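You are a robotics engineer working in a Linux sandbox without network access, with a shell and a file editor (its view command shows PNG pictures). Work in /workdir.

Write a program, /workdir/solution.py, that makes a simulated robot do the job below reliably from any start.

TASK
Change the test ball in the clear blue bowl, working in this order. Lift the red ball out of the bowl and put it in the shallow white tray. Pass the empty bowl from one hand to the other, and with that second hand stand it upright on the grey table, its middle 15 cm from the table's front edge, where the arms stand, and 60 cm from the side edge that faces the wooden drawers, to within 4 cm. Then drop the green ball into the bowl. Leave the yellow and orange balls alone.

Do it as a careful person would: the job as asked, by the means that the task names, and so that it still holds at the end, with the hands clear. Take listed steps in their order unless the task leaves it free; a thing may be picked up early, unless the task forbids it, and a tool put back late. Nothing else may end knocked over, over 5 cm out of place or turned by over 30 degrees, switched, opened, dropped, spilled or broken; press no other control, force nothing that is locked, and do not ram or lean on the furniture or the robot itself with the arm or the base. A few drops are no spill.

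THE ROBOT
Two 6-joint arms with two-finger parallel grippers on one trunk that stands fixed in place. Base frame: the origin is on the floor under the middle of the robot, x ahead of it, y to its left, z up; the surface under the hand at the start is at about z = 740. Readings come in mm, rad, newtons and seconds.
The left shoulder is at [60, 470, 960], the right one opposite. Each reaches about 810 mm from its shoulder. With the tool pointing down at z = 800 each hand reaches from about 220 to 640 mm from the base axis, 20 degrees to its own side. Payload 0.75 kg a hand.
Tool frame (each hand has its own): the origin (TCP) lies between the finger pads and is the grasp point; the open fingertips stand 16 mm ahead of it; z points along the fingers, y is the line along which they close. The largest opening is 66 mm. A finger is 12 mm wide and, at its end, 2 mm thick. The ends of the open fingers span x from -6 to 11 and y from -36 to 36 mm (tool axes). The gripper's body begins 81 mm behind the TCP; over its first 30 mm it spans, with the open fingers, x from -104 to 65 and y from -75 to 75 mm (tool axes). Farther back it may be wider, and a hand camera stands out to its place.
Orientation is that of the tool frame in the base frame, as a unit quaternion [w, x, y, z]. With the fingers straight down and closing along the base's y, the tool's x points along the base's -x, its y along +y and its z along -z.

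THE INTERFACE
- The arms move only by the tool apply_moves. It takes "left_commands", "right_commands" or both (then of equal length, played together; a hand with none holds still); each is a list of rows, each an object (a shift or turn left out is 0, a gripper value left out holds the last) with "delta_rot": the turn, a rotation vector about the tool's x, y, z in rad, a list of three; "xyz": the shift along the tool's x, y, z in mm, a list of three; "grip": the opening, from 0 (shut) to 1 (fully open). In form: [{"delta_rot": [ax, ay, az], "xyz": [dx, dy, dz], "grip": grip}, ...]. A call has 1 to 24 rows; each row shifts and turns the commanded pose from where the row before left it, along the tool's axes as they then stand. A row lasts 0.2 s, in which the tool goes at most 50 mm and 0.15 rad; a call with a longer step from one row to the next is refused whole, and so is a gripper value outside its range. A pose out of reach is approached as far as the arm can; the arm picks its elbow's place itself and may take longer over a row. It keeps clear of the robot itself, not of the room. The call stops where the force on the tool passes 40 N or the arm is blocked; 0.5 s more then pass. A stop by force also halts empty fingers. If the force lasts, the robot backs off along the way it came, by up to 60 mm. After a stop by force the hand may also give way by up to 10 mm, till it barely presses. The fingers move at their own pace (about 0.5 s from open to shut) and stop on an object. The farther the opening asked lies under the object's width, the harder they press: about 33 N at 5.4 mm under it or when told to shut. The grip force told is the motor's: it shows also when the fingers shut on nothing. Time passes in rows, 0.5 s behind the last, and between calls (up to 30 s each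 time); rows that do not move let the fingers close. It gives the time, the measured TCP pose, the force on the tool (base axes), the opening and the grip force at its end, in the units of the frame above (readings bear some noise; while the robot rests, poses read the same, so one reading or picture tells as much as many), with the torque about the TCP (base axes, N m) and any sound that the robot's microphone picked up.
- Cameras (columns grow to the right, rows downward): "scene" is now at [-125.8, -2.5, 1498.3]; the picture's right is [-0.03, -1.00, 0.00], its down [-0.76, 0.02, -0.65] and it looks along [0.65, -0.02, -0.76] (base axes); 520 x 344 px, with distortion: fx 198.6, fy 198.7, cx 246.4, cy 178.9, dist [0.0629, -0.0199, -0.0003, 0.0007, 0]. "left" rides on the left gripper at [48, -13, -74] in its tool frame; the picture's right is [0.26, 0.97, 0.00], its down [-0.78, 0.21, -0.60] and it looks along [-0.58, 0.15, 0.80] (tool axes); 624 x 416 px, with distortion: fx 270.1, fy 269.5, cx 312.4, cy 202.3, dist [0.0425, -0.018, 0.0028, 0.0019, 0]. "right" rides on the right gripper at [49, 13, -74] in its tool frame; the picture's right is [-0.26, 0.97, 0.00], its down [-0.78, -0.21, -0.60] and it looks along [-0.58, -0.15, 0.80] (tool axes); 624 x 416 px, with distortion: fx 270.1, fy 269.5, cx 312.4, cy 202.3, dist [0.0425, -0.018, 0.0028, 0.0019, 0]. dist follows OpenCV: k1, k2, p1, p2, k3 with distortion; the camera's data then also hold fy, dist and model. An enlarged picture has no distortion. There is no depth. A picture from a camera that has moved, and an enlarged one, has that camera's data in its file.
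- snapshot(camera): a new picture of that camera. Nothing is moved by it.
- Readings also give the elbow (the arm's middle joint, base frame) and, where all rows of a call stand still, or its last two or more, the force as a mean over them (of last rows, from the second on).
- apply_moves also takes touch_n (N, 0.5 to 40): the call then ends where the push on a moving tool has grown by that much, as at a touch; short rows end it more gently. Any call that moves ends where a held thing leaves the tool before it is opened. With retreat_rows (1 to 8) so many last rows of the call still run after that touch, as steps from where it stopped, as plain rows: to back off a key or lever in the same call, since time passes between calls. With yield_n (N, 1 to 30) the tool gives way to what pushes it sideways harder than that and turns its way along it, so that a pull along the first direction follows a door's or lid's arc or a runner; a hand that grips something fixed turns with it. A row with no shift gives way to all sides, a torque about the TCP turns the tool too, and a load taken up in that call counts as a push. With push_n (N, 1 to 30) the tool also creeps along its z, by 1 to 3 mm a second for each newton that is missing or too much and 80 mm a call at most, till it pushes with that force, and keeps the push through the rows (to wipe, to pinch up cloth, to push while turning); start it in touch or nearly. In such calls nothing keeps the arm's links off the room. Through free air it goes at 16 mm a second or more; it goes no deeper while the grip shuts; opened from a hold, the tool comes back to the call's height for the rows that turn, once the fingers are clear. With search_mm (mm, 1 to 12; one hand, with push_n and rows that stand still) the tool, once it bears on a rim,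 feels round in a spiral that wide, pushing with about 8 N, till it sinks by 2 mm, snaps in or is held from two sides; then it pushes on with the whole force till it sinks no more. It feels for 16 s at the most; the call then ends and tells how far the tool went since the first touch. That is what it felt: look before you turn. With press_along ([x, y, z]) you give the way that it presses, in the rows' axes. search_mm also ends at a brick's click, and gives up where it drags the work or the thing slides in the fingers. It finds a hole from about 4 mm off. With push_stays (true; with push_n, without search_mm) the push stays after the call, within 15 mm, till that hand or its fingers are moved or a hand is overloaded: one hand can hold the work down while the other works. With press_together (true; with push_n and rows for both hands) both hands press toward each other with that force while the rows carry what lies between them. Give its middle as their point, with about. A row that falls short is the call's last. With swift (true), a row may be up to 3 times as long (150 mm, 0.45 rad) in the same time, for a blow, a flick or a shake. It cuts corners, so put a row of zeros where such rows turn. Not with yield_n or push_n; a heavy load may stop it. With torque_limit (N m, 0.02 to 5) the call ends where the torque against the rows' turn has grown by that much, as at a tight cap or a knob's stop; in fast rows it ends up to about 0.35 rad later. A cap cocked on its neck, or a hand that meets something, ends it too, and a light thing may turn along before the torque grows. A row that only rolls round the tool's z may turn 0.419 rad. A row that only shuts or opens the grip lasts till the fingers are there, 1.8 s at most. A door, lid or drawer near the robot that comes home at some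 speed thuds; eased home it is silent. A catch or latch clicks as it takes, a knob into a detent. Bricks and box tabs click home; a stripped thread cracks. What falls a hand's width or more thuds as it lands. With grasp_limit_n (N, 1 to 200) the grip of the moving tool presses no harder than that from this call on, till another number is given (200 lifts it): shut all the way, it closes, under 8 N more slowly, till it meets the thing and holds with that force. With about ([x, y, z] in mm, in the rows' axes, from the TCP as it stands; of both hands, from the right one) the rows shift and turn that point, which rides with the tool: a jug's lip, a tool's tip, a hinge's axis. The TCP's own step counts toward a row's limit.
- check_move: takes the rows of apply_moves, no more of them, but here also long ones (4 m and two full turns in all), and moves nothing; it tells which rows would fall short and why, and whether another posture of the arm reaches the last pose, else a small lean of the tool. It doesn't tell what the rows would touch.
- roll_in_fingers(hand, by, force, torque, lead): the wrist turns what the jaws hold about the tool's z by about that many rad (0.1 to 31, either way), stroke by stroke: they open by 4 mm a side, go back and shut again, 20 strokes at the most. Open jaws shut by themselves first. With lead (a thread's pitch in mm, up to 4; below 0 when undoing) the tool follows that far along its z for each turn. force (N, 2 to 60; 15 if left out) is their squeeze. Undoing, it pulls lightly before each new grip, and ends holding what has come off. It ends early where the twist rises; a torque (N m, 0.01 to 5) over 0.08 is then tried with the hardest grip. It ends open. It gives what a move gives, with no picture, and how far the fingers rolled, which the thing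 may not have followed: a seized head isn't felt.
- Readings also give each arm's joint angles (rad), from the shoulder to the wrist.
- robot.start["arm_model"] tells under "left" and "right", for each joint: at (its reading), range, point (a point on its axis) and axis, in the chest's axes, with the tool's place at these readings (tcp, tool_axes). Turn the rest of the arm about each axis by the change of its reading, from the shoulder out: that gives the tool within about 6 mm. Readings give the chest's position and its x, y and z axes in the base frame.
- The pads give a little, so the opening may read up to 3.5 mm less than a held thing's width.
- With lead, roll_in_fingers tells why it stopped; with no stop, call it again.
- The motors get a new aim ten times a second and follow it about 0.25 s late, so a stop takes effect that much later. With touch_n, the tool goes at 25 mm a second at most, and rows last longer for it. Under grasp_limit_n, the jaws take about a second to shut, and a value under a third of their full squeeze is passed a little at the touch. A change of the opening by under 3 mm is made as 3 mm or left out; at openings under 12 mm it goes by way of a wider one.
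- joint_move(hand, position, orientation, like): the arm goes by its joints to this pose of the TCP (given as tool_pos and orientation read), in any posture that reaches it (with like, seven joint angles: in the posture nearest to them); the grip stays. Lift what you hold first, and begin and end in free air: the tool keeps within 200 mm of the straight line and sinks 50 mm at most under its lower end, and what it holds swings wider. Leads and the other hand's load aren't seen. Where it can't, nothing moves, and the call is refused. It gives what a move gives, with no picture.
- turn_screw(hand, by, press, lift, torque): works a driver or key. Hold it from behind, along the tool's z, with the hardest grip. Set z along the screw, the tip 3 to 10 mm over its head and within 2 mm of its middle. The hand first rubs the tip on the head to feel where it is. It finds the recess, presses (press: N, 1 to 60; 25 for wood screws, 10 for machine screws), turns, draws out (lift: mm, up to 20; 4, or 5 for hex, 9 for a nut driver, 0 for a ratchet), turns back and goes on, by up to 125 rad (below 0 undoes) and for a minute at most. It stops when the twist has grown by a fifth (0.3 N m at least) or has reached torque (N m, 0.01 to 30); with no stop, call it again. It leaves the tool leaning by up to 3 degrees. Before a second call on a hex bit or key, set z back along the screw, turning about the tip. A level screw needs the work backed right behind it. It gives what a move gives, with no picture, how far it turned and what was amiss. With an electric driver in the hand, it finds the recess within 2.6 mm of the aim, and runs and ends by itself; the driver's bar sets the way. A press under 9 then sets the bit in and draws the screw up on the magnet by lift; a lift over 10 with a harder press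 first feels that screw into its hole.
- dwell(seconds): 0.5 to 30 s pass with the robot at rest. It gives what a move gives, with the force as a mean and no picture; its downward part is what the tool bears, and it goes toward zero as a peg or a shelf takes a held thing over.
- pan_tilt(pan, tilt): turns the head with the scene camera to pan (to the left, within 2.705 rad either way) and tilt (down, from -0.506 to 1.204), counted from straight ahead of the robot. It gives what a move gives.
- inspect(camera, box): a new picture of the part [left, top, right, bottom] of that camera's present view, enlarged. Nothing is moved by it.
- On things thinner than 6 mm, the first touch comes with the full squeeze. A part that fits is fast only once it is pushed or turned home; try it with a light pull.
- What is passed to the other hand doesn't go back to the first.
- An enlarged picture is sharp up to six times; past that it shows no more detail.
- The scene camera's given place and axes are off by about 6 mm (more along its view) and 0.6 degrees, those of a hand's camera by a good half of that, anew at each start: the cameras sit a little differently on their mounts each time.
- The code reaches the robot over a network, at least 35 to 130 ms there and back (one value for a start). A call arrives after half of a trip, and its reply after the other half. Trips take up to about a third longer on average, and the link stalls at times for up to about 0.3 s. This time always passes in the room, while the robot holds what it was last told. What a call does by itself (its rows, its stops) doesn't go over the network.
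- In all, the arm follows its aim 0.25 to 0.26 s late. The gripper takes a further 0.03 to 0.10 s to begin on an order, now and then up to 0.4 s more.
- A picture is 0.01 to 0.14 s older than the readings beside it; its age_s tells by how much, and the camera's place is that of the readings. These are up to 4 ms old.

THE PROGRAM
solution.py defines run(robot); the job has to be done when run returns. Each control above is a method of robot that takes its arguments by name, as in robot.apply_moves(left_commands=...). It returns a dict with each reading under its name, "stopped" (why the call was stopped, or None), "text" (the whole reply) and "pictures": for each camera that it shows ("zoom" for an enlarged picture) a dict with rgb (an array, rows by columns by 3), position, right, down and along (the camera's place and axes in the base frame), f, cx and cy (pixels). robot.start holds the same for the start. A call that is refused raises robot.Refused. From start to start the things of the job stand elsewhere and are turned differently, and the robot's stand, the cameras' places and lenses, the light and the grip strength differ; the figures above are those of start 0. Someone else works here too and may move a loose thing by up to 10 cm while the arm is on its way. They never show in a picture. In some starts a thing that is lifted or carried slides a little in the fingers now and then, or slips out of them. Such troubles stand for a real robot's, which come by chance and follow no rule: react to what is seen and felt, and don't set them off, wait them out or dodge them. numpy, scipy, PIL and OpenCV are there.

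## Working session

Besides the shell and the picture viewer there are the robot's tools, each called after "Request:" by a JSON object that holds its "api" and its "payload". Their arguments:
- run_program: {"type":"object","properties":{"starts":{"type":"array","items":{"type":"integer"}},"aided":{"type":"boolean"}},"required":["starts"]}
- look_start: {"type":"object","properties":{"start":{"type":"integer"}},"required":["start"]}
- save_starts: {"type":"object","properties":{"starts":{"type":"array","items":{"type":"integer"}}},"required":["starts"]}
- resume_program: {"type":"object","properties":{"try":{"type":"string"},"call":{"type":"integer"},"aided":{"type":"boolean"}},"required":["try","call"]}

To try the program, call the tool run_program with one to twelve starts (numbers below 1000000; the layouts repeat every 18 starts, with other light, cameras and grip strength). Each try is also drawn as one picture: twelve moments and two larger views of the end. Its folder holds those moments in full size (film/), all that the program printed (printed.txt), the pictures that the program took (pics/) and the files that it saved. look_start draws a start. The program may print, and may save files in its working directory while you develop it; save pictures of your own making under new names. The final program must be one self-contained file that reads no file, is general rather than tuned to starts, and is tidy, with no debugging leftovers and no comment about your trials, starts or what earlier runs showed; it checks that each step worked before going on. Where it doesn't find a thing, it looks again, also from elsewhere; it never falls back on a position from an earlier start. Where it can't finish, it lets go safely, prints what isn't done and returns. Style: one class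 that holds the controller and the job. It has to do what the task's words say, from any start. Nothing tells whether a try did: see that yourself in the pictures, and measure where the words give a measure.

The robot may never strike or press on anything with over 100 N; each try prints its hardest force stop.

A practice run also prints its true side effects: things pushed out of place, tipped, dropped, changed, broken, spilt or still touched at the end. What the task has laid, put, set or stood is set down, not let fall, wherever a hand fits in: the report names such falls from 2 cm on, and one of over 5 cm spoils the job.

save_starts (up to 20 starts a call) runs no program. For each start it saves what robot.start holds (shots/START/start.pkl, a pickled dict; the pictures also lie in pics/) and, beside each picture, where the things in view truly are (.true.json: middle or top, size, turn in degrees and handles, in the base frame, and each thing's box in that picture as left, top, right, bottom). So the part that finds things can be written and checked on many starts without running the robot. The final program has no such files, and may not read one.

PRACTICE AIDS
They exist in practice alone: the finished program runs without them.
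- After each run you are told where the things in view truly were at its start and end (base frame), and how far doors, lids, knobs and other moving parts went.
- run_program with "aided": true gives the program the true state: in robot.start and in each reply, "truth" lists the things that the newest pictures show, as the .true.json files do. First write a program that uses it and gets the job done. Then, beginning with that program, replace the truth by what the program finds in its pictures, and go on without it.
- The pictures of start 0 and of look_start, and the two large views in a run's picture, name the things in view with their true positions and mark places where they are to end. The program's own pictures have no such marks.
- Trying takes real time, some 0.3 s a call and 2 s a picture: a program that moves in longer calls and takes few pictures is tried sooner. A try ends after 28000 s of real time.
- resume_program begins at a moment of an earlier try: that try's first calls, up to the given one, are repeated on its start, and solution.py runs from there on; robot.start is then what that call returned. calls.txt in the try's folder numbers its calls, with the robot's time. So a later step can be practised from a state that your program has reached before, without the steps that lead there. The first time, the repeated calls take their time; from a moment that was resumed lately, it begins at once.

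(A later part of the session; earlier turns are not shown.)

```bash
cd /workdir && awk '/plan_pass/{on=1} on{print}' runs/016_start12/debug.txt | grep  "plan_pass\|PRINT\|take_rim\|find_bowl.*tool\|held_bowl" | cut -c1-190 | head -60; grep -h plan_pass runs/016_start9/debug.txt runs/016_start11/debug.txt
```

```text
[  63.8 #47] plan_pass [] => [left 0.00 0.81 [465. 120. 740.] 1.87] 0.2s
[  63.8 #47] take_rim [left <rim=[471.4 120.2 816. ] axis=[ 0.   0.  57.3]> 1.55 0.00]
[  70.4 #50]     find_bowl  -> <rim=[451.1 118.  807.1] axis=[-0.8 -3.4 57.2] cover=0.89 score=0.53> 0.1s tool [477.5 217.  914.5]
[  72.8 #52]     find_bowl  -> <rim=[450.4 112.1 809.8] axis=[-1.1 -3.2 57.2] cover=1.00 score=0.48> 0.1s tool [456.8 191.1 847.3]
[  74.9 #54]     find_bowl  -> <rim=[450.1 109.2 809.9] axis=[-0.9 -2.9 57.2] cover=1.00 score=0.34> 0.1s tool [453.6 176.5 798.2]
[  76.1 #56]     find_bowl  -> <rim=[450.6 109.6 810.1] axis=[-0.7 -3.3 57.2] cover=0.98 score=0.35> 0.2s tool [456.5 172.3 801. ]
[  79.7 #59] held_bowl  => <rim=[460.7 121.  856.4] axis=[ 0.2  1.1 57.3] cover=0.91 score=0.78> 0.2s
[  81.8 #61] held_bowl  => <rim=[466.1 119.4 861. ] axis=[ 0.7 -0.8 57.3] cover=0.85 score=0.75> 0.1s
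[  81.8 #61] take_rim [right <rim=[466.1 119.4 861. ] axis=[ 0.7 -0.8 57.3] cover=0.85 score=0.75> 5.01 0.81]
[  86.9 #64]     find_bowl  -> <rim=[447.4 113.  867.5] axis=[ 4.  -5.8 56.9] cover=0.92 score=0.41> 0.2s tool [414.5   7.4 930.7]
[  89.3 #66]     find_bowl  -> <rim=[453.4 109.4 867.5] axis=[ 4.  -6.2 56.8] cover=0.87 score=0.42> 0.2s tool [443.   38.3 881.5]
[  91.2 #68]     find_bowl  -> <rim=[443.4 114.6 871.6] axis=[ 4.8 -6.7 56.7] cover=0.75 score=0.21> 0.1s tool [473.4  49.7 849.7]
[  92.7 #70]     find_bowl  -> <rim=[432.4 112.6 871.6] axis=[ 5.6 -7.  56.6] cover=0.73 score=0.23> 0.2s tool [464.9  56.5 849.9]
[  94.2 #72]     find_bowl  -> <rim=[426.9 110.9 876.8] axis=[ 4.2 -6.9 56.7] cover=0.57 score=0.13> 0.4s tool [454.5  52.9 840.9]
[  95.9 #74]     find_bowl  -> <rim=[445.7 105.7 867.6] axis=[ 4.1 -5.7 56.9] cover=0.78 score=0.36> 0.1s tool [445.2  54.9 853.7]
[  97.8 #76]     find_bowl  -> <rim=[452.1 108.2 869.9] axis=[ 3.8 -6.1 56.8] cover=0.88 score=0.42> 0.2s tool [437.7  27.  884.2]
[  99.9 #78]     find_bowl  -> <rim=[454.2 108.1 871.1] axis=[ 3.6 -6.2 56.8] cover=0.98 score=0.40> 0.1s tool [471.7  49.6 873. ]
[ 101.4 #79] PRINT Setback: the right hand didn't get round the bowl's rim
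[ 131.4 #102] plan_pass [] => [left 0.00 0.81 [465. 120. 740.] 1.87] 0.2s
[ 131.4 #102] take_rim [left <rim=[468.3 118.8 816. ] axis=[ 0.   0.  57.3]> 1.55 0.00]
[ 137.9 #105]     find_bowl  -> <rim=[447.7 116.7 807.3] axis=[-0.9 -3.3 57.2] cover=0.91 score=0.53> 0.1s tool [471.9 216.5 914.8]
[ 140.3 #107]     find_bowl  -> <rim=[447.4 111.3 810. ] axis=[-1.  -3.4 57.2] cover=1.00 score=0.47> 0.1s tool [456.8 187.9 847.9]
[ 142.4 #109]     find_bowl  -> <rim=[447.1 108.1 810. ] axis=[-0.9 -2.9 57.2] cover=0.98 score=0.35> 0.1s tool [450.6 177.  798. ]
[ 143.8 #111]     find_bowl  -> <rim=[447.1 108.2 810. ] axis=[-0.7 -3.2 57.2] cover=0.98 score=0.34> 0.1s tool [452.3 170.4 800.6]
[ 147.4 #114] held_bowl  => <rim=[462.6 121.2 852.9] axis=[ 1.6 -0.2 57.3] cover=0.89 score=0.79> 0.2s
[ 149.6 #116] held_bowl  => <rim=[467.3 122.2 861.2] axis=[ 0.7 -0.7 57.3] cover=0.84 score=0.74> 0.1s
[ 149.6 #116] take_rim [right <rim=[467.3 122.2 861.2] axis=[ 0.7 -0.7 57.3] cover=0.84 score=0.74> 5.01 0.81]
[ 154.3 #119]     find_bowl  -> <rim=[448.1 115.8 868.2] axis=[ 4.  -5.4 56.9] cover=0.95 score=0.42> 0.2s tool [418.3  13.4 930.5]
[ 156.5 #121]     find_bowl  -> <rim=[455.5 112.6 867.1] axis=[ 4.  -6.  56.8] cover=0.87 score=0.43> 0.2s tool [438.9  36.9 881.7]
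[ 158.8 #123]     find_bowl  -> <rim=[443.3 111.9 871.1] axis=[ 3.8 -5.8 56.9] cover=0.74 score=0.21> 0.1s tool [477.1  56.  852.2]
[ 160.3 #125]     find_bowl  -> None 0.2s tool [468.4  51.  838.1]
[ 160.3 #125] PRINT Setback: the right hand doesn't see the bowl where it was
[ 189.6 #148] plan_pass [] => [left 0.00 0.81 [465. 120. 740.] 1.87] 0.2s
[ 189.6 #148] take_rim [left <rim=[468.7 123.6 816. ] axis=[ 0.   0.  57.3]> 1.55 0.00]
[ 195.8 #151]     find_bowl  -> <rim=[447.7 121.6 807.1] axis=[-0.9 -3.4 57.2] cover=0.83 score=0.51> 0.1s tool [474.2 222.3 914.8]
[ 198.3 #153]     find_bowl  -> <rim=[447.5 115.5 809.9] axis=[-1.1 -3.3 57.2] cover=1.00 score=0.48> 0.1s tool [456.1 192.4 845.6]
[ 200.1 #155]     find_bowl  -> <rim=[447.1 112.5 810.1] axis=[-1.  -3.  57.2] cover=1.00 score=0.35> 0.1s tool [449.5 179.5 800.3]
[ 201.3 #157]     find_bowl  -> <rim=[447.5 112.5 810.1] axis=[-0.9 -3.  57.2] cover=1.00 score=0.35> 0.1s tool [451.4 176.1 799. ]
[ 204.8 #160] held_bowl  => <rim=[466.  127.5 854.1] axis=[ 2.5 -0.  57.2] cover=0.88 score=0.77> 0.1s
[ 206.9 #162] held_bowl  => <rim=[466.1 123.4 859.3] axis=[ 0.9 -0.6 57.3] cover=0.68 score=0.62> 0.1s
[ 206.9 #162] take_rim [right <rim=[466.1 123.4 859.3] axis=[ 0.9 -0.6 57.3] cover=0.68 score=0.62> 5.01 0.81]
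[ 211.6 #165]     find_bowl  -> <rim=[447.5 117.  866. ] axis=[ 4.2 -5.6 56.9] cover=0.96 score=0.43> 0.2s tool [417.7  13.4 927.9]
[ 213.7 #167]     find_bowl  -> <rim=[453.3 113.6 865.5] axis=[ 4.2 -6.1 56.8] cover=0.90 score=0.44> 0.1s tool [439.8  39.5 882. ]
[ 215.7 #169]     find_bowl  -> <rim=[441.  115.1 869.2] axis=[ 5.3 -6.9 56.6] cover=0.94 score=0.27> 0.1s tool [472.9  57.7 848. ]
[ 217.1 #171]     find_bowl  -> None 0.2s tool [465.3  54.  836. ]
[ 217.1 #171] PRINT Setback: the right hand doesn't see the bowl where it was
[ 246.5 #194] plan_pass [] => [left 0.00 0.81 [465. 120. 740.] 1.87] 0.2s
[ 246.5 #194] take_rim [left <rim=[467.7 123.5 816. ] axis=[ 0.   0.  57.3]> 1.55 0.00]
[ 252.6 #197]     find_bowl  -> <rim=[447.1 121.2 807.3] axis=[-0.9 -3.3 57.2] cover=0.87 score=0.52> 0.1s tool [472.7 221.3 913.4]
[ 255.1 #199]     find_bowl  -> <rim=[446.4 115.5 809.8] axis=[-1.1 -3.3 57.2] cover=1.00 score=0.47> 0.1s tool [455.1 193.9 844.5]
[ 256.9 #201]     find_bowl  -> <rim=[446.7 112.5 809.9] axis=[-0.7 -3.  57.2] cover=0.98 score=0.35> 0.1s tool [450.4 178.4 802.8]
[ 260.7 #204] held_bowl  => <rim=[465.8 128.3 853.9] axis=[ 3.1 -0.2 57.2] cover=0.88 score=0.76> 0.2s
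[ 262.9 #206] held_bowl  => <rim=[463.3 123.9 861.1] axis=[ 0.6 -0.8 57.3] cover=0.68 score=0.62> 0.2s
[ 262.9 #206] take_rim [right <rim=[463.3 123.9 861.1] axis=[ 0.6 -0.8 57.3] cover=0.68 score=0.62> 5.01 0.81]
[ 267.6 #209]     find_bowl  -> <rim=[444.1 117.7 867.4] axis=[ 3.9 -5.7 56.9] cover=0.99 score=0.42> 0.2s tool [414.2  13.8 932.5]
[ 270.0 #211]     find_bowl  -> <rim=[449.8 113.4 866.5] axis=[ 4.  -5.9 56.9] cover=0.86 score=0.44> 0.2s tool [434.4  39.9 878.9]
[ 272.2 #213]     find_bowl  -> <rim=[476.  117.5 867.3] axis=[ 3.2 -6.6 56.8] cover=0.85 score=0.32> 0.2s tool [470.5  57.5 850.9]
[ 274.0 #215]     find_bowl  -> <rim=[453.1 111.5 870.9] axis=[ 3.4 -6.5 56.8] cover=0.80 score=0.22> 0.1s tool [469.6  34.7 855.6]
[ 275.4 #217]     find_bowl  -> <rim=[452.7 114.1 869.3] axis=[ 3.6 -6.8 56.8] cover=1.00 score=0.39> 0.2s tool [475.5  53.1 875.9]
[ 277.4 #219]     find_bowl  -> <rim=[446.7 109.5 870.5] axis=[ 3.8 -5.8 56.9] cover=0.91 score=0.33> 0.1s tool [448.   33.9 861.1]
[  65.0 #49] plan_pass [] => [left 0.00 0.54 [465.  80. 740.] 1.57] 0.2s
[  62.3 #46] plan_pass [] => [left 0.00 0.54 [385. 140. 740.] 1.57] 0.2s
```

```bash
cd /workdir && ls && wc -l dev/p*.py && cat dev/p1_head.py
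```

```text
__pycache__
build.sh
dev
dev_bak_013
mont.py
pics
runs
shots
solution.py
start0
summ.py
   50 dev/p1_head.py
  351 dev/p2_old.py
  359 dev/p2_vision.py
   61 dev/p3_shapes.py
  695 dev/p4_job.py
   63 dev/p9_debug.py
   38 dev/p9_fault.py
 1617 total
"""Change the test ball in the blue bowl: red ball to the tray, bowl from hand to hand
and onto its mark, green ball into the bowl.

Lengths are in mm. A pose is a pair (position, rotation matrix) in the base frame.
"""
import itertools
from types import SimpleNamespace

import cv2
import numpy as np
from scipy.ndimage import map_coordinates, maximum_filter
from scipy.optimize import least_squares
from scipy.spatial.transform import Rotation

UP = np.array([0.0, 0.0, 1.0])

# The job.
FROM_FRONT, FROM_SIDE = 150.0, 600.0
TABLE_Z = 740.0
ROUNDS = 16                             # of looking at the table and doing the next step
EDGE_ROUNDING = 4.0                     # seen from above and behind, the table ends this much early

# The things.
BALL_R = 13.0
FLOOR = 4.0                             # thickness of the bottoms of bowl and tray
RIM_R, RIM_H = 66.0, 76.0               # middle of the bowl's rim
RING_R, RING_H = 31.5, 4.0              # crease round the bowl's flat bottom
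RIM_POINTS = 180
BOWL_WALL = np.array([[31, 3], [39, 12], [47, 27], [55.5, 48], [61.5, 65], [65, RIM_H]])
TRAY_HALF, TRAY_H = np.array([63.5, 43.5]), 24.5
COLOURS = {                             # range of hue, and the RGB mix that shows the ball best
    "red": ((-25, 11), (1, -0.5, -0.5)),
    "orange": ((14, 35), (1, 0, -1)),
    "yellow": ((37, 70), (0.5, 0.5, -1)),
    "green": ((95, 170), (-0.5, 1, -0.5)),
}

# The robot.
SIDE = {"left": 1.0, "right": -1.0}
OTHER = {"left": "right", "right": "left"}
DOWN = np.diag([-1.0, 1.0, -1.0])       # tool axes with the fingers straight down
FULL_OPENING, BALL_OPENING, RIM_OPENING = 66.0, 42.0, 46.0
TIP_Z, WRIST_Z = 16.0, -200.0           # along the tool's z
STRETCH = 594.0                         # farthest that the wrist is sent from the shoulder
BALL_SEAT = np.array([3.5, 0.0, 8.5])   # middle of a gripped ball, in the tool frame
RIM_LEAN, RIM_DEPTH = 0.3, 12.0         # a grip on the bowl: lean of the wall, TCP below the rim
FRICTION_LAG = 12.0                     # how far the aim has to rise before a lowered hand follows
STANDOFF = 115.0                        # distance from which a hand first looks and approaches
TRAVEL_Z = 872.0                        # TCP height that clears everything on the table
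CARRY_H = 42.0                          # the bowl's bottom above the table while it is carried
```

```bash
cd /workdir && sed -n 1,420p dev/p4_job.py
```

```text
class BowlJob:
    """Controller and job. A step that fails raises RuntimeError; the job then frees the hands,
    looks at the table anew and goes on with whatever is left to do."""

    def __init__(self, robot):
        self.robot = robot
        self.reading = robot.start
        self.aim = {hand: self.pose(hand) for hand in SIDE}
        chest, chest_axes = np.array(robot.start["chest position"]), np.array(robot.start["chest axes"])
        self.shoulder = {hand: chest + np.array(robot.start["arm_model"][hand]["point"][1]) @ chest_axes
                         for hand in SIDE}
        self.told_mount = {}        # each hand's camera in the tool frame, as the robot tells it
        for hand in SIDE:
            view, (position, axes) = make_view(robot.start["pictures"][hand]), self.pose(hand)
            self.told_mount[hand] = (view.position - position) @ axes, axes.T @ view.axes
        self.mount = {}             # the same, as measured against the fingertips
        self.head = None            # the scene camera
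        self.head_shift = np.zeros(3)
        self.stretch = STRETCH
        self.misses = []            # approaches with or to a ball that failed: (hand, ball's place, tool axes)
        self.things = {}            # where the things were last seen
        self.front = None           # the table's edges: (outward normal, its product with a point on the edge)
        self.side = None
        self.held = {hand: None for hand in SIDE}
        self.red_fell = False       # the red ball left the fingers before it was set down
        self.second_hand = None     # the hand that the bowl has been passed to

    # ------------------------------------------------------------ moving

    def pose(self, hand):
        w, x, y, z = self.reading[hand + "_orientation"]
        return np.array(self.reading[hand + "_tool_pos"], float), Rotation.from_quat([x, y, z, w]).as_matrix()

    def opening(self, hand):
        return self.reading[hand + "_grip_width"]

    def strain(self, hand, pose):
        """How hard it is for the arm to reach a pose: 0 if easy, infinite if out of reach."""
        position, axes = pose
        arm = position + WRIST_Z * axes[:, 2] - self.shoulder[hand]
        length, ahead = np.linalg.norm(arm), -swing(axes[:, 2], -UP) @ axes[:, 0]
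        twist = np.arccos(np.clip(unit(at_height(arm, 0)) @ ahead, -1, 1))
        if length > self.stretch or np.hypot(*arm[:2]) < 170 or twist > 2.45:
            return np.inf
        return (max(length - 540, 0) / 25) ** 2 + 0.4 * twist ** 2

    def rows_to(self, hand, target, stride):
        """Rows from the aim to target along a straight line. The hand twists by way of its easy
        heading, never through the end of the last joint's range."""
        easy = -0.7 * SIDE[hand]

        def lean_and_twist(axes):
            lean = swing(-UP, axes[:, 2])
            level = turn(-easy * UP) @ lean.T @ axes @ DOWN
            return np.r_[turn_vector(lean)[:2], np.arctan2(level[1, 0], level[0, 0])]

        position, axes = self.aim[hand]
        shift, start = target[0] - position, lean_and_twist(axes)
        change = lean_and_twist(target[1]) - start
        angle = np.linalg.norm(change[:2]) + abs(change[2])
        count = int(np.ceil(max(np.linalg.norm(shift) / stride, angle / min(0.13, stride / 150), 1)))
        rows = []
        for k in range(1, count + 1):
            lean_x, lean_y, twist = start + change * k / count
            following = turn([lean_x, lean_y, 0]) @ tool_axes(easy + twist)
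            rows.append({"xyz": (shift @ axes / count).tolist(), "delta_rot": turn_vector(axes.T @ following).tolist()})
            axes = following
        self.aim[hand] = target
        return rows

    def play(self, hand, rows):
        for first in range(0, len(rows), 24):
            self.reading = self.robot.apply_moves(**{hand + "_commands": rows[first:first + 24]})
            trouble = self.reading["stopped"]
            if not trouble and "out of reach" in self.reading["text"]:
                trouble, self.stretch = "out of reach", max(self.stretch - 10, STRETCH - 30)
            if trouble:
                self.aim[hand] = self.pose(hand)
                raise RuntimeError(f"the {hand} hand was stopped: {trouble}")

    def move(self, hand, *targets, stride=30.0):
        if self.held[hand]:
            stride = min(stride, 18.0)
        self.play(hand, [row for target in targets for row in self.rows_to(hand, target, stride)] + [{}])

    def nudge(self, hand, target, stride=12.0):
        """Move the aim by what the hand is short of target, which takes up the joints' lag."""
        (position, axes), (aim, aim_axes) = self.pose(hand), self.aim[hand]
        self.move(hand, (aim + target[0] - position, target[1] @ axes.T @ aim_axes), stride=stride)

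    def settle(self, hand, target, tolerance=3.0):
        for _ in range(3):
            if np.linalg.norm(target[0] - self.pose(hand)[0]) > tolerance:
                self.nudge(hand, target)

    def close_in(self, hand, shift):
        """Shift the aim. The last stretch always runs along the fingers, so that the lag stays alike."""
        position, axes = self.aim[hand]
        target = position + shift, axes
        self.move(hand, backed(target, max(shift @ axes[:, 2], 20)), target, stride=12.0)

    def travel(self, hand, target):
        """Go to target above the things on the table."""
        (position, axes), way = self.aim[hand], []
        if position[2] < TRAVEL_Z:
            way.append((at_height(position, TRAVEL_Z), axes))
        if target[0][2] < TRAVEL_Z:
            way.append((at_height(target[0], TRAVEL_Z), target[1]))
        self.move(hand, *way, target)

    def withdraw(self, hand, distance):
        """Rise till the fingers are off whatever they rest on, then back out along them."""
        (position, axes), aim_axes = self.pose(hand), self.aim[hand][1]
        for rise in (14, 21, 28):
            if self.pose(hand)[0][2] < position[2] + 3:
                self.move(hand, (at_height(self.aim[hand][0], position[2] + rise), aim_axes), stride=12.0)
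        self.move(hand, (self.aim[hand][0] - distance * axes[:, 2], aim_axes), stride=12.0)

    def lower(self, hand, height, graze=False):
        """Bring down what the hand holds, about that high above its support, till it rests. With
        graze, stop as soon as it is at the support, lest the fingers drag a light one along."""
        position, axes = self.pose(hand)
        rest = position - height * UP
        self.settle(hand, (rest + min(14, height) * UP, axes), 4.0)
        stalls, following = 0, False
        while not (graze and self.pose(hand)[0][2] < rest[2] + 2.5):
            if self.aim[hand][0][2] < rest[2] - 40:
                raise RuntimeError(f"the {hand} hand felt no support under its load")
            before = self.pose(hand)[0][2]
            self.move(hand, (self.aim[hand][0] - 4 * UP, self.aim[hand][1]))
            sunk = before - self.pose(hand)[0][2]
            following = following or sunk > 2.5
            stalls = stalls + 1 if sunk < 1.8 else 0
            if stalls >= (2 if following else 6):
                self.move(hand, (at_height(self.aim[hand][0], self.pose(hand)[0][2] + 3), self.aim[hand][1]))
                return

    def set_opening(self, hand, opening):
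        self.play(hand, [{"grip": opening / FULL_OPENING}, {}])

    def grasp(self, hand, name):
        self.set_opening(hand, 0.0)
        self.held[hand] = name
        self.check_grip(hand)

    def grips(self, hand):
        low, high = (0.5, 8) if self.held[hand] == "bowl" else (2 * BALL_R - 7, 2 * BALL_R + 3)
        return self.held[hand] is not None and low < self.opening(hand) < high

    def check_grip(self, hand):
        if not self.grips(hand):
            raise RuntimeError(f"the {hand} hand doesn't hold the {self.held[hand]} (opening {self.opening(hand)})")

    def release(self, hand, opening):
        self.held[hand] = None
        widths = np.linspace(self.opening(hand), opening, 5)[1:]
        self.play(hand, [{"grip": float(width) / FULL_OPENING} for width in widths] + [{}])

    def park(self, hand):
        """Move the hand up and aside, out of the scene camera's way."""
        target = np.array([390, 340 * SIDE[hand], 1050.0]), tool_axes(-0.35 * SIDE[hand])
        if np.linalg.norm(target[0] - self.aim[hand][0]) > 1:
            self.travel(hand, target)

    # ------------------------------------------------------------ seeing

    def calibrate(self, hand, picture):
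        view = make_view(picture)
        view.position, view.axes = self.told_mount[hand]
        mount = fit_mount(view, self.opening(hand))
        if mount is not None:
            self.mount[hand] = mount

    def look(self, hand):
        """A picture of the hand's camera, placed by its measured mount."""
        view = make_view(self.robot.snapshot(camera=hand)["pictures"][hand])
        offset, axes = self.told_mount[hand]
        tool_turn = view.axes @ axes.T
        view.tool = view.position - tool_turn @ offset, tool_turn
        offset, axes = self.mount[hand]
        view.position, view.axes = view.tool[0] + tool_turn @ offset, tool_turn @ axes
        hide_fingers(view, view.tool, self.opening(hand))
        return view

    def head_view(self, low, high):
        """An enlarged picture of the part of the table between low and high."""
        pixels = project(self.head, grid(*zip(low[:2], high[:2]), (TABLE_Z, TABLE_Z + 110)))
        size = np.array(self.head.rgb.shape[1::-1])
        box = np.r_[np.clip(pixels.min(0), 0, size - 40), np.clip(pixels.max(0), 40, size)]
        view = make_view(self.robot.inspect(camera="scene", box=[int(v) for v in box])["pictures"]["zoom"])
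        view.position += self.head_shift
        return view

    def bowl_view(self, rim, span):
        return self.head_view(rim - span - RIM_R, rim + span + RIM_R)

    def sight_bowl(self, bowl):
        """The standing bowl as the scene camera shows it enlarged; if it doesn't, as given."""
        return find_bowl_at_height(self.bowl_view(bowl.rim, 120), bowl.rim, (120, 120)) or bowl

    def view_pose(self, hand, point, yaw):
        """A pose from which the hand's camera has point between the open fingers, or None."""
        away = unit(at_height(point - self.shoulder[hand], 0))
        for lean in (0.0, 0.15, 0.3, 0.45, 0.6):
            axes = turn(lean * np.cross(away, UP)) @ tool_axes(yaw)
            pose = point - axes @ [-55, 0, 160], axes
            if self.strain(hand, pose) < 6:
                return pose
        return None

    def look_from(self, hand, pose):
        self.set_opening(hand, FULL_OPENING)
        self.travel(hand, pose)
        return self.look(hand)

    @staticmethod
    def lying_balls(view, colour, floor):
        """Balls that lie on the table, or on a floor that high above it, placed by that height."""
        balls = []
        for ball in find_balls(view, colour):
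            centre = on_plane(view, ball.ray, TABLE_Z + floor + BALL_R)
            ratio = np.linalg.norm(ball.centre - view.position) / np.linalg.norm(centre - view.position)
            if 0.75 < ratio < 1.3 and 100 < centre[0] < 850 and abs(centre[1]) < 800:
                balls.append(SimpleNamespace(centre=centre, score=ball.score))
        return balls

    def collect(self, view, low, high, found):
        """Add to found what the view shows, and keep the better sight of each thing."""
        middle, span = (np.array(low) + high) / 2, (np.array(high) - low) / 2
        sights = [("bowl", find_bowl_at_height(view, standing_bowl(middle).rim, span)), ("tray", find_tray(view, low, high))]
        sights += [(colour, ball) for colour in COLOURS for ball in self.lying_balls(view, colour, FLOOR / 2)]
        for name, thing in sights:
            if thing and (name not in found or thing.score > found[name].score):
                found[name] = thing

    def survey(self):
        """Find all things with the scene camera, and with the hands' cameras what it doesn't show."""
        for hand in SIDE:
            self.park(hand)
        found, needed = {}, {"bowl", "tray", "red", "green"} - set(self.held.values())
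        for y, always in ((-300, True), (180, True), (600, False)):
            if always or needed - set(found):
                low, high = (190, y - 320), (700, y + 320)
                self.collect(self.head_view(low, high), low, high, found)
        spots = [place_of(self.things[name]) for name in sorted(needed - set(found)) if name in self.things]
        spots += [np.array([x, y, TABLE_Z]) for x in (430, 300) for y in (100, -130, 350, -350)]
        for spot in spots:
            missing, hand = needed - set(found), "left" if spot[1] > 0 else "right"
            pose = self.view_pose(hand, at_height(spot, TABLE_Z + RIM_H), -0.7 * SIDE[hand])
            if missing and pose and not self.held[hand]:
                seen = {}
                self.collect(self.look_from(hand, pose), spot[:2] - 180, spot[:2] + 180, seen)
                found = {**seen, **found}
                self.park(hand)
        self.things.update(found)
        if needed - set(found):
            raise RuntimeError("not found: " + ", ".join(sorted(needed - set(found))))
        self.things["bowl"] = self.sight_bowl(self.things["bowl"])
        for colour in set(COLOURS) & set(found):
            inside = self.in_bowl(colour) or self.in_tray(colour)
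            self.things[colour].centre[2] = TABLE_Z + BALL_R + FLOOR * inside

    def scale_head(self):
        """Correct the scene camera's distance from the table by the bowl's known size."""
        rim = self.things["bowl"].rim
        view = self.bowl_view(rim, 50)
        bowl = find_bowl(view, rim, UP, (20, 20), 24)
        if bowl:
            self.head_shift += on_plane(view, unit(bowl.rim - view.position), TABLE_Z + RIM_H) - bowl.rim

    def measure_side_edge(self):
        for x in (450, 600, 330):
            anchor, outward = np.array([x, 0, TABLE_Z]), np.array([0, -1.0, 0])
            view = self.head_view((x - 230, -780), (x + 230, -220))
            edge = find_edge(view, anchor, outward, (220, 780), 420, 0.25)
            if edge:
                self.side = edge.normal, edge.normal @ anchor + edge.distance
                return
        raise RuntimeError("the table's side edge wasn't found")

    def measure_front_edge(self):
        """The robot's stand can hide this edge from the scene camera. So a hand's camera looks
        back at it, with the bowl in view as level and landmark."""
        outward = np.cross(self.side[0], UP)
        near = "left" if self.things["bowl"].rim[1] > 0 else "right"
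        for yaw, hand in itertools.product((2.1, 2.5, 1.7), (near, OTHER[near])):
            rim = self.things["bowl"].rim
            pose = self.view_pose(hand, rim, -yaw * SIDE[hand])
            if pose is None:
                continue
            view = self.look_from(hand, pose)
            seen = find_bowl(view, rim, UP, (120, 120))
            self.park(hand)
            landmark = self.things["bowl"] = self.sight_bowl(self.things["bowl"])
            if not seen or level_distance(seen.rim, landmark.rim) > 45 or level_distance(rim, landmark.rim) > 6:
                continue
            level = swing(seen.axis, UP)
            view.position, view.axes = landmark.rim + level @ (view.position - seen.rim), level @ view.axes
            edge = find_edge(view, landmark.rim, outward, (45, 360), 600, 0.25)
            if edge:
                self.front = outward, outward @ landmark.rim + edge.distance + EDGE_ROUNDING
                return
        raise RuntimeError("the table's front edge wasn't found")

    def ball_in_hand(self, hand):
        """The middle of the held ball in the tool frame."""
        self.check_grip(hand)
        view = self.look(hand)
        for ball in find_balls(view, self.held[hand]):
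            seat = (ball.centre - view.tool[0]) @ view.tool[1]
            if np.linalg.norm(seat - BALL_SEAT) < 20:
                return seat
        return BALL_SEAT

    def held_bowl(self, hand, in_hand):
        """The held bowl as the scene camera shows it; if that is hidden, as the arm reckons it."""
        self.check_grip(hand)
        position, axes = self.pose(hand)
        reckoned = SimpleNamespace(rim=position + axes @ in_hand.rim, axis=axes @ in_hand.axis)
        return find_bowl(self.bowl_view(reckoned.rim, 50), reckoned.rim, reckoned.axis, (44, 44), 24, 0.2) or reckoned

    # ------------------------------------------------------------ the state of the job

    def hand_with(self, name):
        return next((hand for hand in SIDE if self.held[hand] == name), None)

    def in_bowl(self, colour):
        return not self.hand_with(colour) and level_distance(self.things[colour].centre, self.things["bowl"].rim) < RING_R + 6

    def in_tray(self, colour):
        return not self.hand_with(colour) and tray_inset(self.things["tray"], self.things[colour].centre) > 0

    def mark(self):
        """The place asked for the bowl."""
        edges = np.array([self.front[0][:2], self.side[0][:2]])
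        return at_height(np.linalg.solve(edges, [self.front[1] - FROM_FRONT, self.side[1] - FROM_SIDE]), TABLE_Z)

    def off_mark(self):
        return level_distance(self.things["bowl"].rim, self.mark())

    def bowl_stands(self):
        return self.second_hand and self.off_mark() < 20 and self.things["bowl"].axis[2] > 0.97

    def left_to_do(self):
        """The steps that are not done, in their order."""
        known = self.front and {"bowl", "tray", "red", "green"} <= set(self.things)
        done = {"put the red ball in the tray": known and self.in_tray("red"),
                "pass the bowl to the other hand": self.second_hand,
                "stand the bowl on its mark": known and self.bowl_stands(),
                "drop the green ball into the bowl": known and self.in_bowl("green")}
        return [step for step in done if not done[step]]

    def room(self, points, *but):
        """Distance, seen from above, from points to the nearest thing or edge of the table."""
        gaps = [limit - points @ normal for normal, limit in (self.front, self.side)]
        for name, thing in self.things.items():
            if name == "tray" and name not in but:
                gaps.append(-tray_inset(thing, points))
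            elif name not in but:
                gaps.append(level_distance(points, place_of(thing)) - (RIM_R if name == "bowl" else BALL_R))
        return np.min(gaps, 0)

    def free_spot(self, colour):
        """A spot for that ball in reach of both hands, clear of the things and of the bowl's mark."""
        between = np.array([340, 0, TABLE_Z])
        spots = between + grid(steps(160, 10), steps(200, 10), [0])
        room = np.minimum(self.room(spots, colour), level_distance(spots, self.mark()) - RIM_R)
        return spots[(10 * np.maximum(60 - room, 0) + level_distance(spots, between)).argmin()]

    # ------------------------------------------------------------ the balls

    def ball_grip(self, hand, centre, colour):
        """(cost, axes) of the best way for the hand to reach a ball at centre along its fingers,
        clear of the other things and with the ball in its camera's sight."""
        points = hand_points(hand, BALL_OPENING) - BALL_SEAT
        backs = np.outer([0, 5, 30, 60, 90], UP)
        sweep = (points - backs[:, None]).reshape(-1, 3)
        shares = np.linspace(0.15, 0.9, 12)[:, None]
        sight = shares[..., None] * (self.mount[hand][0] - BALL_SEAT - backs)
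        near = {name: thing for name, thing in self.things.items()
                if name != colour and level_distance(place_of(thing), centre) < 260}
        failed = [axes for who, place, axes in self.misses if who == hand and level_distance(place, centre) < 15]
        options = []
        for yaw, pitch, roll in grid(steps(3.0, 0.26), [-0.3, -0.15, 0, 0.15, 0.3, 0.45, 0.65], steps(0.39, 0.13)):
            axes = tool_axes(yaw, pitch, roll)
            pose = centre - axes @ BALL_SEAT, axes
            cost = max(self.strain(hand, pose), self.strain(hand, backed(pose, STANDOFF)))
            if "tray" in near and tray_inset(near["tray"], centre) > 0:      # the camera sees a corner
                cost += 3 * np.cos(2 * (yaw - near["tray"].angle)) ** 2
            cost += 8 * sum(np.linalg.norm(turn_vector(axes.T @ other)) < 0.6 for other in failed)
            options.append((cost + 6 * pitch ** 2 + 90 * roll ** 2, axes))
        best = np.inf, None
        for cost, axes in sorted(options, key=lambda option: option[0]):
            if cost >= best[0]:
                break
            gaps = [(points[len(points) // 2:] @ axes.T)[:, 2].min() + BALL_R]
            for name, thing in near.items():
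                gaps.append(gap_to(name, thing, centre + sweep @ axes.T).min())
                gaps.append(gap_to(name, thing, centre - np.outer(np.arange(10, 90, 8), axes[:, 2])).min() - BALL_R + 4)
                if name == "bowl":
                    cost += 6 * max(3 - (gap_to(name, thing, centre + sight @ axes.T) - BALL_R * (1 - shares)).min(), 0)
            cost += (max(11 - min(gaps), 0) / 2) ** 2
            if cost < best[0]:
                best = cost, axes
        return best

    def tray_spot(self, colour):
        """The place in the tray that is farthest from its walls and the other balls."""
        tray = self.things["tray"]
        spots = tray.centre + grid(steps(24, 4), steps(8, 4), [FLOOR + BALL_R]) @ turn(tray.angle * UP).T
        gaps = [tray_inset(tray, spots)] + [0.8 * gap_to(name, thing, spots) for name, thing in self.things.items()
                                            if name in COLOURS and name != colour]
        return spots[(np.min(gaps, 0) + 0.05 * np.minimum(gaps, 60).sum(0)).argmax()]

    def plan_put(self, hand, colour, site):
        """(cost, axes, the ball's middle) for letting go of it in the tray, in the bowl or on the table."""
        if site == "bowl":
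            floor = at_height(self.things["bowl"].rim, TABLE_Z + FLOOR + BALL_R)
```

```bash
cd /workdir && sed -n 420,700p dev/p4_job.py
```

```text
            floor = at_height(self.things["bowl"].rim, TABLE_Z + FLOOR + BALL_R)
            choices = [(cost, floor + drop * UP) for cost, drop in ((0, 10), (5, 18), (14, 35))]
        elif site == "tray":
            choices = [(0, self.tray_spot(colour))]
        else:
            choices = [(0, self.free_spot(colour) + BALL_R * UP)]
        plans = [(extra, *self.ball_grip(hand, centre, colour), centre) for extra, centre in choices]
        return min(((extra + cost, axes, centre) for extra, cost, axes, centre in plans), key=lambda plan: plan[0])

    def shift_ball(self, colour, site):
        """Take the ball to the site. Where one hand can pick it up and only the other reaches the
        site, take it to a free spot between them instead."""
        puts = {hand: self.plan_put(hand, colour, site) for hand in SIDE}
        relay_cost = min(put[0] for put in puts.values()) + 40
        hand = self.hand_with(colour)
        if hand is None:
            picks = {hand: self.ball_grip(hand, self.things[colour].centre, colour) for hand in SIDE}
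            costs = {hand: picks[hand][0] + min(puts[hand][0], relay_cost) for hand in SIDE}
            hand = min(SIDE, key=costs.get)
            if not np.isfinite(costs[hand]):
                raise RuntimeError(f"the {colour} ball or the {site} is out of reach")
            self.misses.append((hand, self.things[colour].centre, picks[hand][1]))
            self.pick_ball(hand, colour, picks[hand][1])
            self.misses.pop()
        if puts[hand][0] >= relay_cost:
            site, puts[hand] = "table", self.plan_put(hand, colour, "table")
        _, axes, centre = puts[hand]
        if axes is None:
            raise RuntimeError(f"there is no place for the {colour} ball in the {hand} hand's reach")
        self.misses.append((hand, centre, axes))
        self.put_ball(hand, site, axes, centre)
        self.misses.pop()

    def pick_ball(self, hand, colour, axes):
        centre, seat = self.things[colour].centre, ball_seat(axes)
        self.set_opening(hand, BALL_OPENING)
        self.travel(hand, backed((centre - axes @ seat, axes), STANDOFF))
        for count in range(10):
            view = self.look(hand)
            balls = [ball.centre for ball in find_balls(view, colour)
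                     if np.linalg.norm(ball.centre - centre) < (15 if count else 42)]
            if not balls:
                raise RuntimeError(f"the {colour} ball isn't where it was seen")
            centre = balls[0]
            offset = (centre - view.tool[0]) @ view.tool[1] - seat
            if np.all(np.abs(offset + 0.6 * UP) < np.array([2.5, 4, 2.6]) * np.clip(count / 3.5, 1, 1.5)):
                break
            askew = offset[2] > 15 and np.hypot(*offset[:2]) > 5.5
            standoff = 55 if offset[2] > 85 else 24 if offset[2] > 40 or askew else 0
            self.close_in(hand, view.tool[1] @ (offset - standoff * UP))
        else:
            raise RuntimeError(f"the fingers didn't get round the {colour} ball")
        self.grasp(hand, colour)
        self.withdraw(hand, 90)
        self.check_grip(hand)

    def site_shift(self, hand, site, shift, span):
        """How far the hand's camera shows the tray or the bowl from its noted place. It is sought
        within span of the given shift."""
        view, known = self.look(hand), self.things[site]
        place = place_of(known) + shift
        if site == "bowl":
            seen = find_bowl(view, place, UP, (span, span))
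        else:
            seen = find_tray(view, place - span, place + span, known.angle + steps(0.2, 0.05), 0.1 + span / 200)
        if seen is None or level_distance(place_of(seen), place) > span:
            raise RuntimeError(f"the {site} isn't where it was seen")
        return place_of(seen) - place_of(known)

    def put_ball(self, hand, site, axes, centre):
        shift = np.zeros(3)
        self.travel(hand, backed((centre - axes @ BALL_SEAT, axes), STANDOFF + 50 * (site == "tray")))
        if site != "table":
            shift = self.site_shift(hand, site, shift, 44)
        self.nudge(hand, backed((centre + shift - axes @ BALL_SEAT, axes), 70))
        if site != "table":
            shift = self.site_shift(hand, site, shift, 18)
        position = centre + shift - axes @ self.ball_in_hand(hand)
        if site == "bowl":
            self.settle(hand, (position, axes))
        else:
            self.nudge(hand, (position + 16 * UP, axes))
            self.lower(hand, self.pose(hand)[0][2] - position[2], graze=site == "tray")
        self.check_grip(hand)
        self.release(hand, BALL_OPENING - 4)
        self.withdraw(hand, 80)

    # ------------------------------------------------------------ the bowl

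    def best_rim_grip(self, hand, bowl, pitch):
        """(cost, azimuth) of the easiest grip with that pitch."""
        def cost(azimuth):
            pose = rim_grip(hand, bowl, azimuth, pitch)
            return (max(self.strain(hand, pose), self.strain(hand, backed(pose, STANDOFF)))
                    + 4 * (azimuth - SIDE[hand] * np.pi / 2) ** 2)

        return min((cost(azimuth), azimuth) for azimuth in SIDE[hand] * np.arange(0.8, 2.8, 0.15))

    def plan_pass(self):
        """Which hand takes the bowl first, the pitch of both grips, and where and along which line
        the hands meet. The pitches differ so that the grippers' bodies pass each other."""
        start, mark = self.things["bowl"].rim, self.mark()
        pitches = np.arange(-2, 4) * 0.27
        picks = {(hand, pitch): self.best_rim_grip(hand, standing_bowl(start), pitch)[0] for hand in SIDE for pitch in pitches}
        puts = {(hand, pitch): self.best_rim_grip(hand, standing_bowl(mark), pitch)[0] for hand in SIDE for pitch in pitches}
        pairs = sorted((picks[first, one] + puts[OTHER[first], two] + 8 * (one ** 2 + two ** 2) + (two > one), first, one, two)
                       for first in SIDE for one in pitches for two in pitches if 0.5 < abs(one - two) < 0.9)
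        best = np.inf, None
        for base_cost, first, one, two in pairs[:4]:
            for spot in grid(np.arange(305, 520, 20), np.arange(-120, 150, 20), [TABLE_Z]):
                way = np.vstack([np.linspace(start, spot, 12)[4:], np.linspace(spot, mark, 12)[:-4]])
                cost = (base_cost + (level_distance(start, spot) + level_distance(spot, mark)) / 100
                        + (max(62 - self.room(way, "bowl").min(), 0) / 12) ** 2
                        + (max(85 - self.room(spot, "bowl"), 0) / 12) ** 2)
                if cost >= best[0]:
                    continue
                bowl = standing_bowl(spot, CARRY_H)
                for skew in (0.0, -0.3, 0.3):
                    azimuth = SIDE[first] * np.pi / 2 + skew
                    taking = rim_grip(OTHER[first], bowl, azimuth + np.pi, two)
                    total = (cost + 3 * skew ** 2 + self.strain(first, rim_grip(first, bowl, azimuth, one))
                             + max(self.strain(OTHER[first], taking), self.strain(OTHER[first], backed(taking, STANDOFF))))
                    if total < best[0]:
                        best = total, (first, one, two, spot, azimuth)
        if best[1] is None:
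            raise RuntimeError("the bowl is out of reach")
        return best[1]

    def take_rim(self, hand, bowl, azimuth, pitch):
        """Close the hand on the bowl's wall. Returns the bowl in the tool frame."""
        self.set_opening(hand, RIM_OPENING)
        self.travel(hand, backed(rim_grip(hand, bowl, azimuth, pitch), STANDOFF))
        for span, tilt_doubt in ((40, 0.08),) + ((12, 0.03),) * 7:
            view = self.look(hand)
            bowl = find_bowl(view, bowl.rim, bowl.axis, (span, span), 12, tilt_doubt)
            if bowl is None:
                raise RuntimeError(f"the {hand} hand doesn't see the bowl where it was")
            target = rim_grip(hand, bowl, azimuth, pitch)
            offset = (target[0] - view.tool[0]) @ view.tool[1]
            if np.all(np.abs(offset) < [7, 3.5, 4.5]):
                break
            self.nudge(hand, backed(target, 45 if offset[2] > 80 or np.hypot(*offset[:2]) > 16 else 0))
        else:
            raise RuntimeError(f"the {hand} hand didn't get round the bowl's rim")
        self.grasp(hand, "bowl")
        return SimpleNamespace(rim=(bowl.rim - view.tool[0]) @ view.tool[1], axis=bowl.axis @ view.tool[1])

    def lift_bowl(self, hand, pitch):
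        bowl = standing_bowl(self.things["bowl"].rim)
        in_hand = self.take_rim(hand, bowl, self.best_rim_grip(hand, bowl, pitch)[1], pitch)
        self.move(hand, (self.pose(hand)[0] + (CARRY_H + FRICTION_LAG) * UP, self.aim[hand][1]), stride=10.0)
        return in_hand

    def carry_bowl(self, hand, in_hand, place, azimuth, tolerance):
        """Hold the bowl upright above place, from the side of azimuth. Returns it as last seen."""
        goal, bowl = standing_bowl(place, CARRY_H).rim, self.held_bowl(hand, in_hand)
        for _ in range(4):
            position, axes = self.pose(hand)
            lever, change = axes @ in_hand.rim, swing(bowl.axis, UP)
            side = -change @ lever
            change = turn((azimuth - np.arctan2(side[1], side[0])) * UP) @ change
            self.nudge(hand, (position + goal - bowl.rim + lever - change @ lever, change @ axes), stride=18.0)
            bowl = self.held_bowl(hand, in_hand)
            if level_distance(bowl.rim, goal) < tolerance and abs(bowl.rim[2] - goal[2]) < 12 and bowl.axis[2] > 0.998:
                break
        return bowl

    def pass_bowl(self):
        first, first_pitch, second_pitch, spot, azimuth = self.plan_pass()
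        second = OTHER[first]
        bowl = self.carry_bowl(first, self.lift_bowl(first, first_pitch), spot, azimuth, 15)
        in_hand = self.take_rim(second, bowl, azimuth + np.pi, second_pitch)
        self.check_grip(first)
        self.second_hand = second
        self.release(first, RIM_OPENING)
        self.withdraw(first, 90)
        self.park(first)
        self.stand_bowl(second, in_hand, second_pitch)

    def restand_bowl(self):
        hand, places = self.second_hand, (self.things["bowl"].rim, self.mark())
        cost, pitch = min((sum(self.best_rim_grip(hand, standing_bowl(place), pitch)[0] for place in places)
                           + 8 * pitch ** 2, pitch) for pitch in np.arange(-1, 4) * 0.27)
        if not np.isfinite(cost):
            raise RuntimeError(f"the bowl is out of the {hand} hand's reach")
        self.stand_bowl(hand, self.lift_bowl(hand, pitch), pitch)

    def stand_bowl(self, hand, in_hand, pitch):
        place = self.mark()
        bowl = self.carry_bowl(hand, in_hand, place, self.best_rim_grip(hand, standing_bowl(place), pitch)[1], 6)
        self.lower(hand, bowl.rim[2] - RIM_H - TABLE_Z)
        self.release(hand, RIM_OPENING)
        self.withdraw(hand, 80)

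    # ------------------------------------------------------------ the job

    def prepare(self):
        for hand in SIDE:
            if hand not in self.mount and self.reading is self.robot.start:
                self.calibrate(hand, self.robot.start["pictures"][hand])
        for hand in SIDE:
            self.park(hand)
            for y in (340, 200, 100):
                if hand not in self.mount:
                    self.travel(hand, (np.array([400, y * SIDE[hand], 900.0]), tool_axes(0)))
                    self.calibrate(hand, self.robot.snapshot(camera=hand)["pictures"][hand])
            self.mount.setdefault(hand, self.told_mount[hand])
        self.reading = self.robot.pan_tilt(pan=-0.1, tilt=0.95)
        self.head = make_view(self.robot.snapshot(camera="scene")["pictures"]["scene"])

    def free_hands(self):
        """Draw both hands back. The bowl is set down first; a ball stays in the hand."""
        for hand in sorted(SIDE, key=lambda hand: (self.grips(hand), hand == self.second_hand)):
            if self.grips(hand) and self.held[hand] == "bowl":
                if not self.grips(OTHER[hand]):
                    self.lower(hand, self.pose(hand)[0][2] + RIM_DEPTH - RIM_H - TABLE_Z)
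                self.release(hand, RIM_OPENING)
            elif not self.grips(hand):
                self.red_fell = self.red_fell or self.held[hand] == "red"
                self.release(hand, BALL_OPENING)
            if self.pose(hand)[0][2] < TRAVEL_Z + 30:
                self.withdraw(hand, min(TRAVEL_Z + 30 - self.pose(hand)[0][2], 90))
            self.park(hand)

    def next_step(self):
        green_in_the_way = level_distance(self.things["green"].centre, self.mark()) < 72 or self.in_bowl("green")
        set_red_again = self.red_fell and any(self.ball_grip(hand, self.things["red"].centre, "red")[0] < 25 for hand in SIDE)
        self.red_fell = False
        if self.hand_with("green") and not (self.in_tray("red") and self.bowl_stands()):
            self.shift_ball("green", "table")
        elif set_red_again or not self.in_tray("red"):
            self.shift_ball("red", "tray")
        elif self.bowl_stands():
            self.shift_ball("green", "bowl")
        elif green_in_the_way:
            self.shift_ball("green", "table")
        elif self.second_hand:
            self.restand_bowl()
        else:
            self.pass_bowl()

    def take_stock(self):
        if self.head is None:
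            self.prepare()
        self.survey()
        if self.front is None:
            self.scale_head()
            self.measure_side_edge()
            self.measure_front_edge()

    def attempt(self, step, *arguments):
        """Run a step and tell whether it went through. If it didn't, draw the hands back."""
        for action in (lambda: step(*arguments), self.free_hands, self.free_hands, self.free_hands):
            try:
                action()
                return action != self.free_hands
            except (RuntimeError, ValueError, cv2.error, self.robot.Refused) as trouble:
                print("Setback:", trouble)
        return False

    def work(self):
        for _ in range(ROUNDS):
            if self.attempt(self.take_stock):
                if not self.left_to_do():
                    print(f"Done; the bowl stands {self.off_mark():.0f} mm from its mark.")
                    return
                self.attempt(self.next_step)
        for colour in ("red", "green") * 2:
            if self.hand_with(colour):
                self.attempt(self.shift_ball, colour, "table")
        self.attempt(self.take_stock)
        print("Not done:", "; ".join(self.left_to_do()) or "nothing")


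def run(robot):
    BowlJob(robot).work()
```

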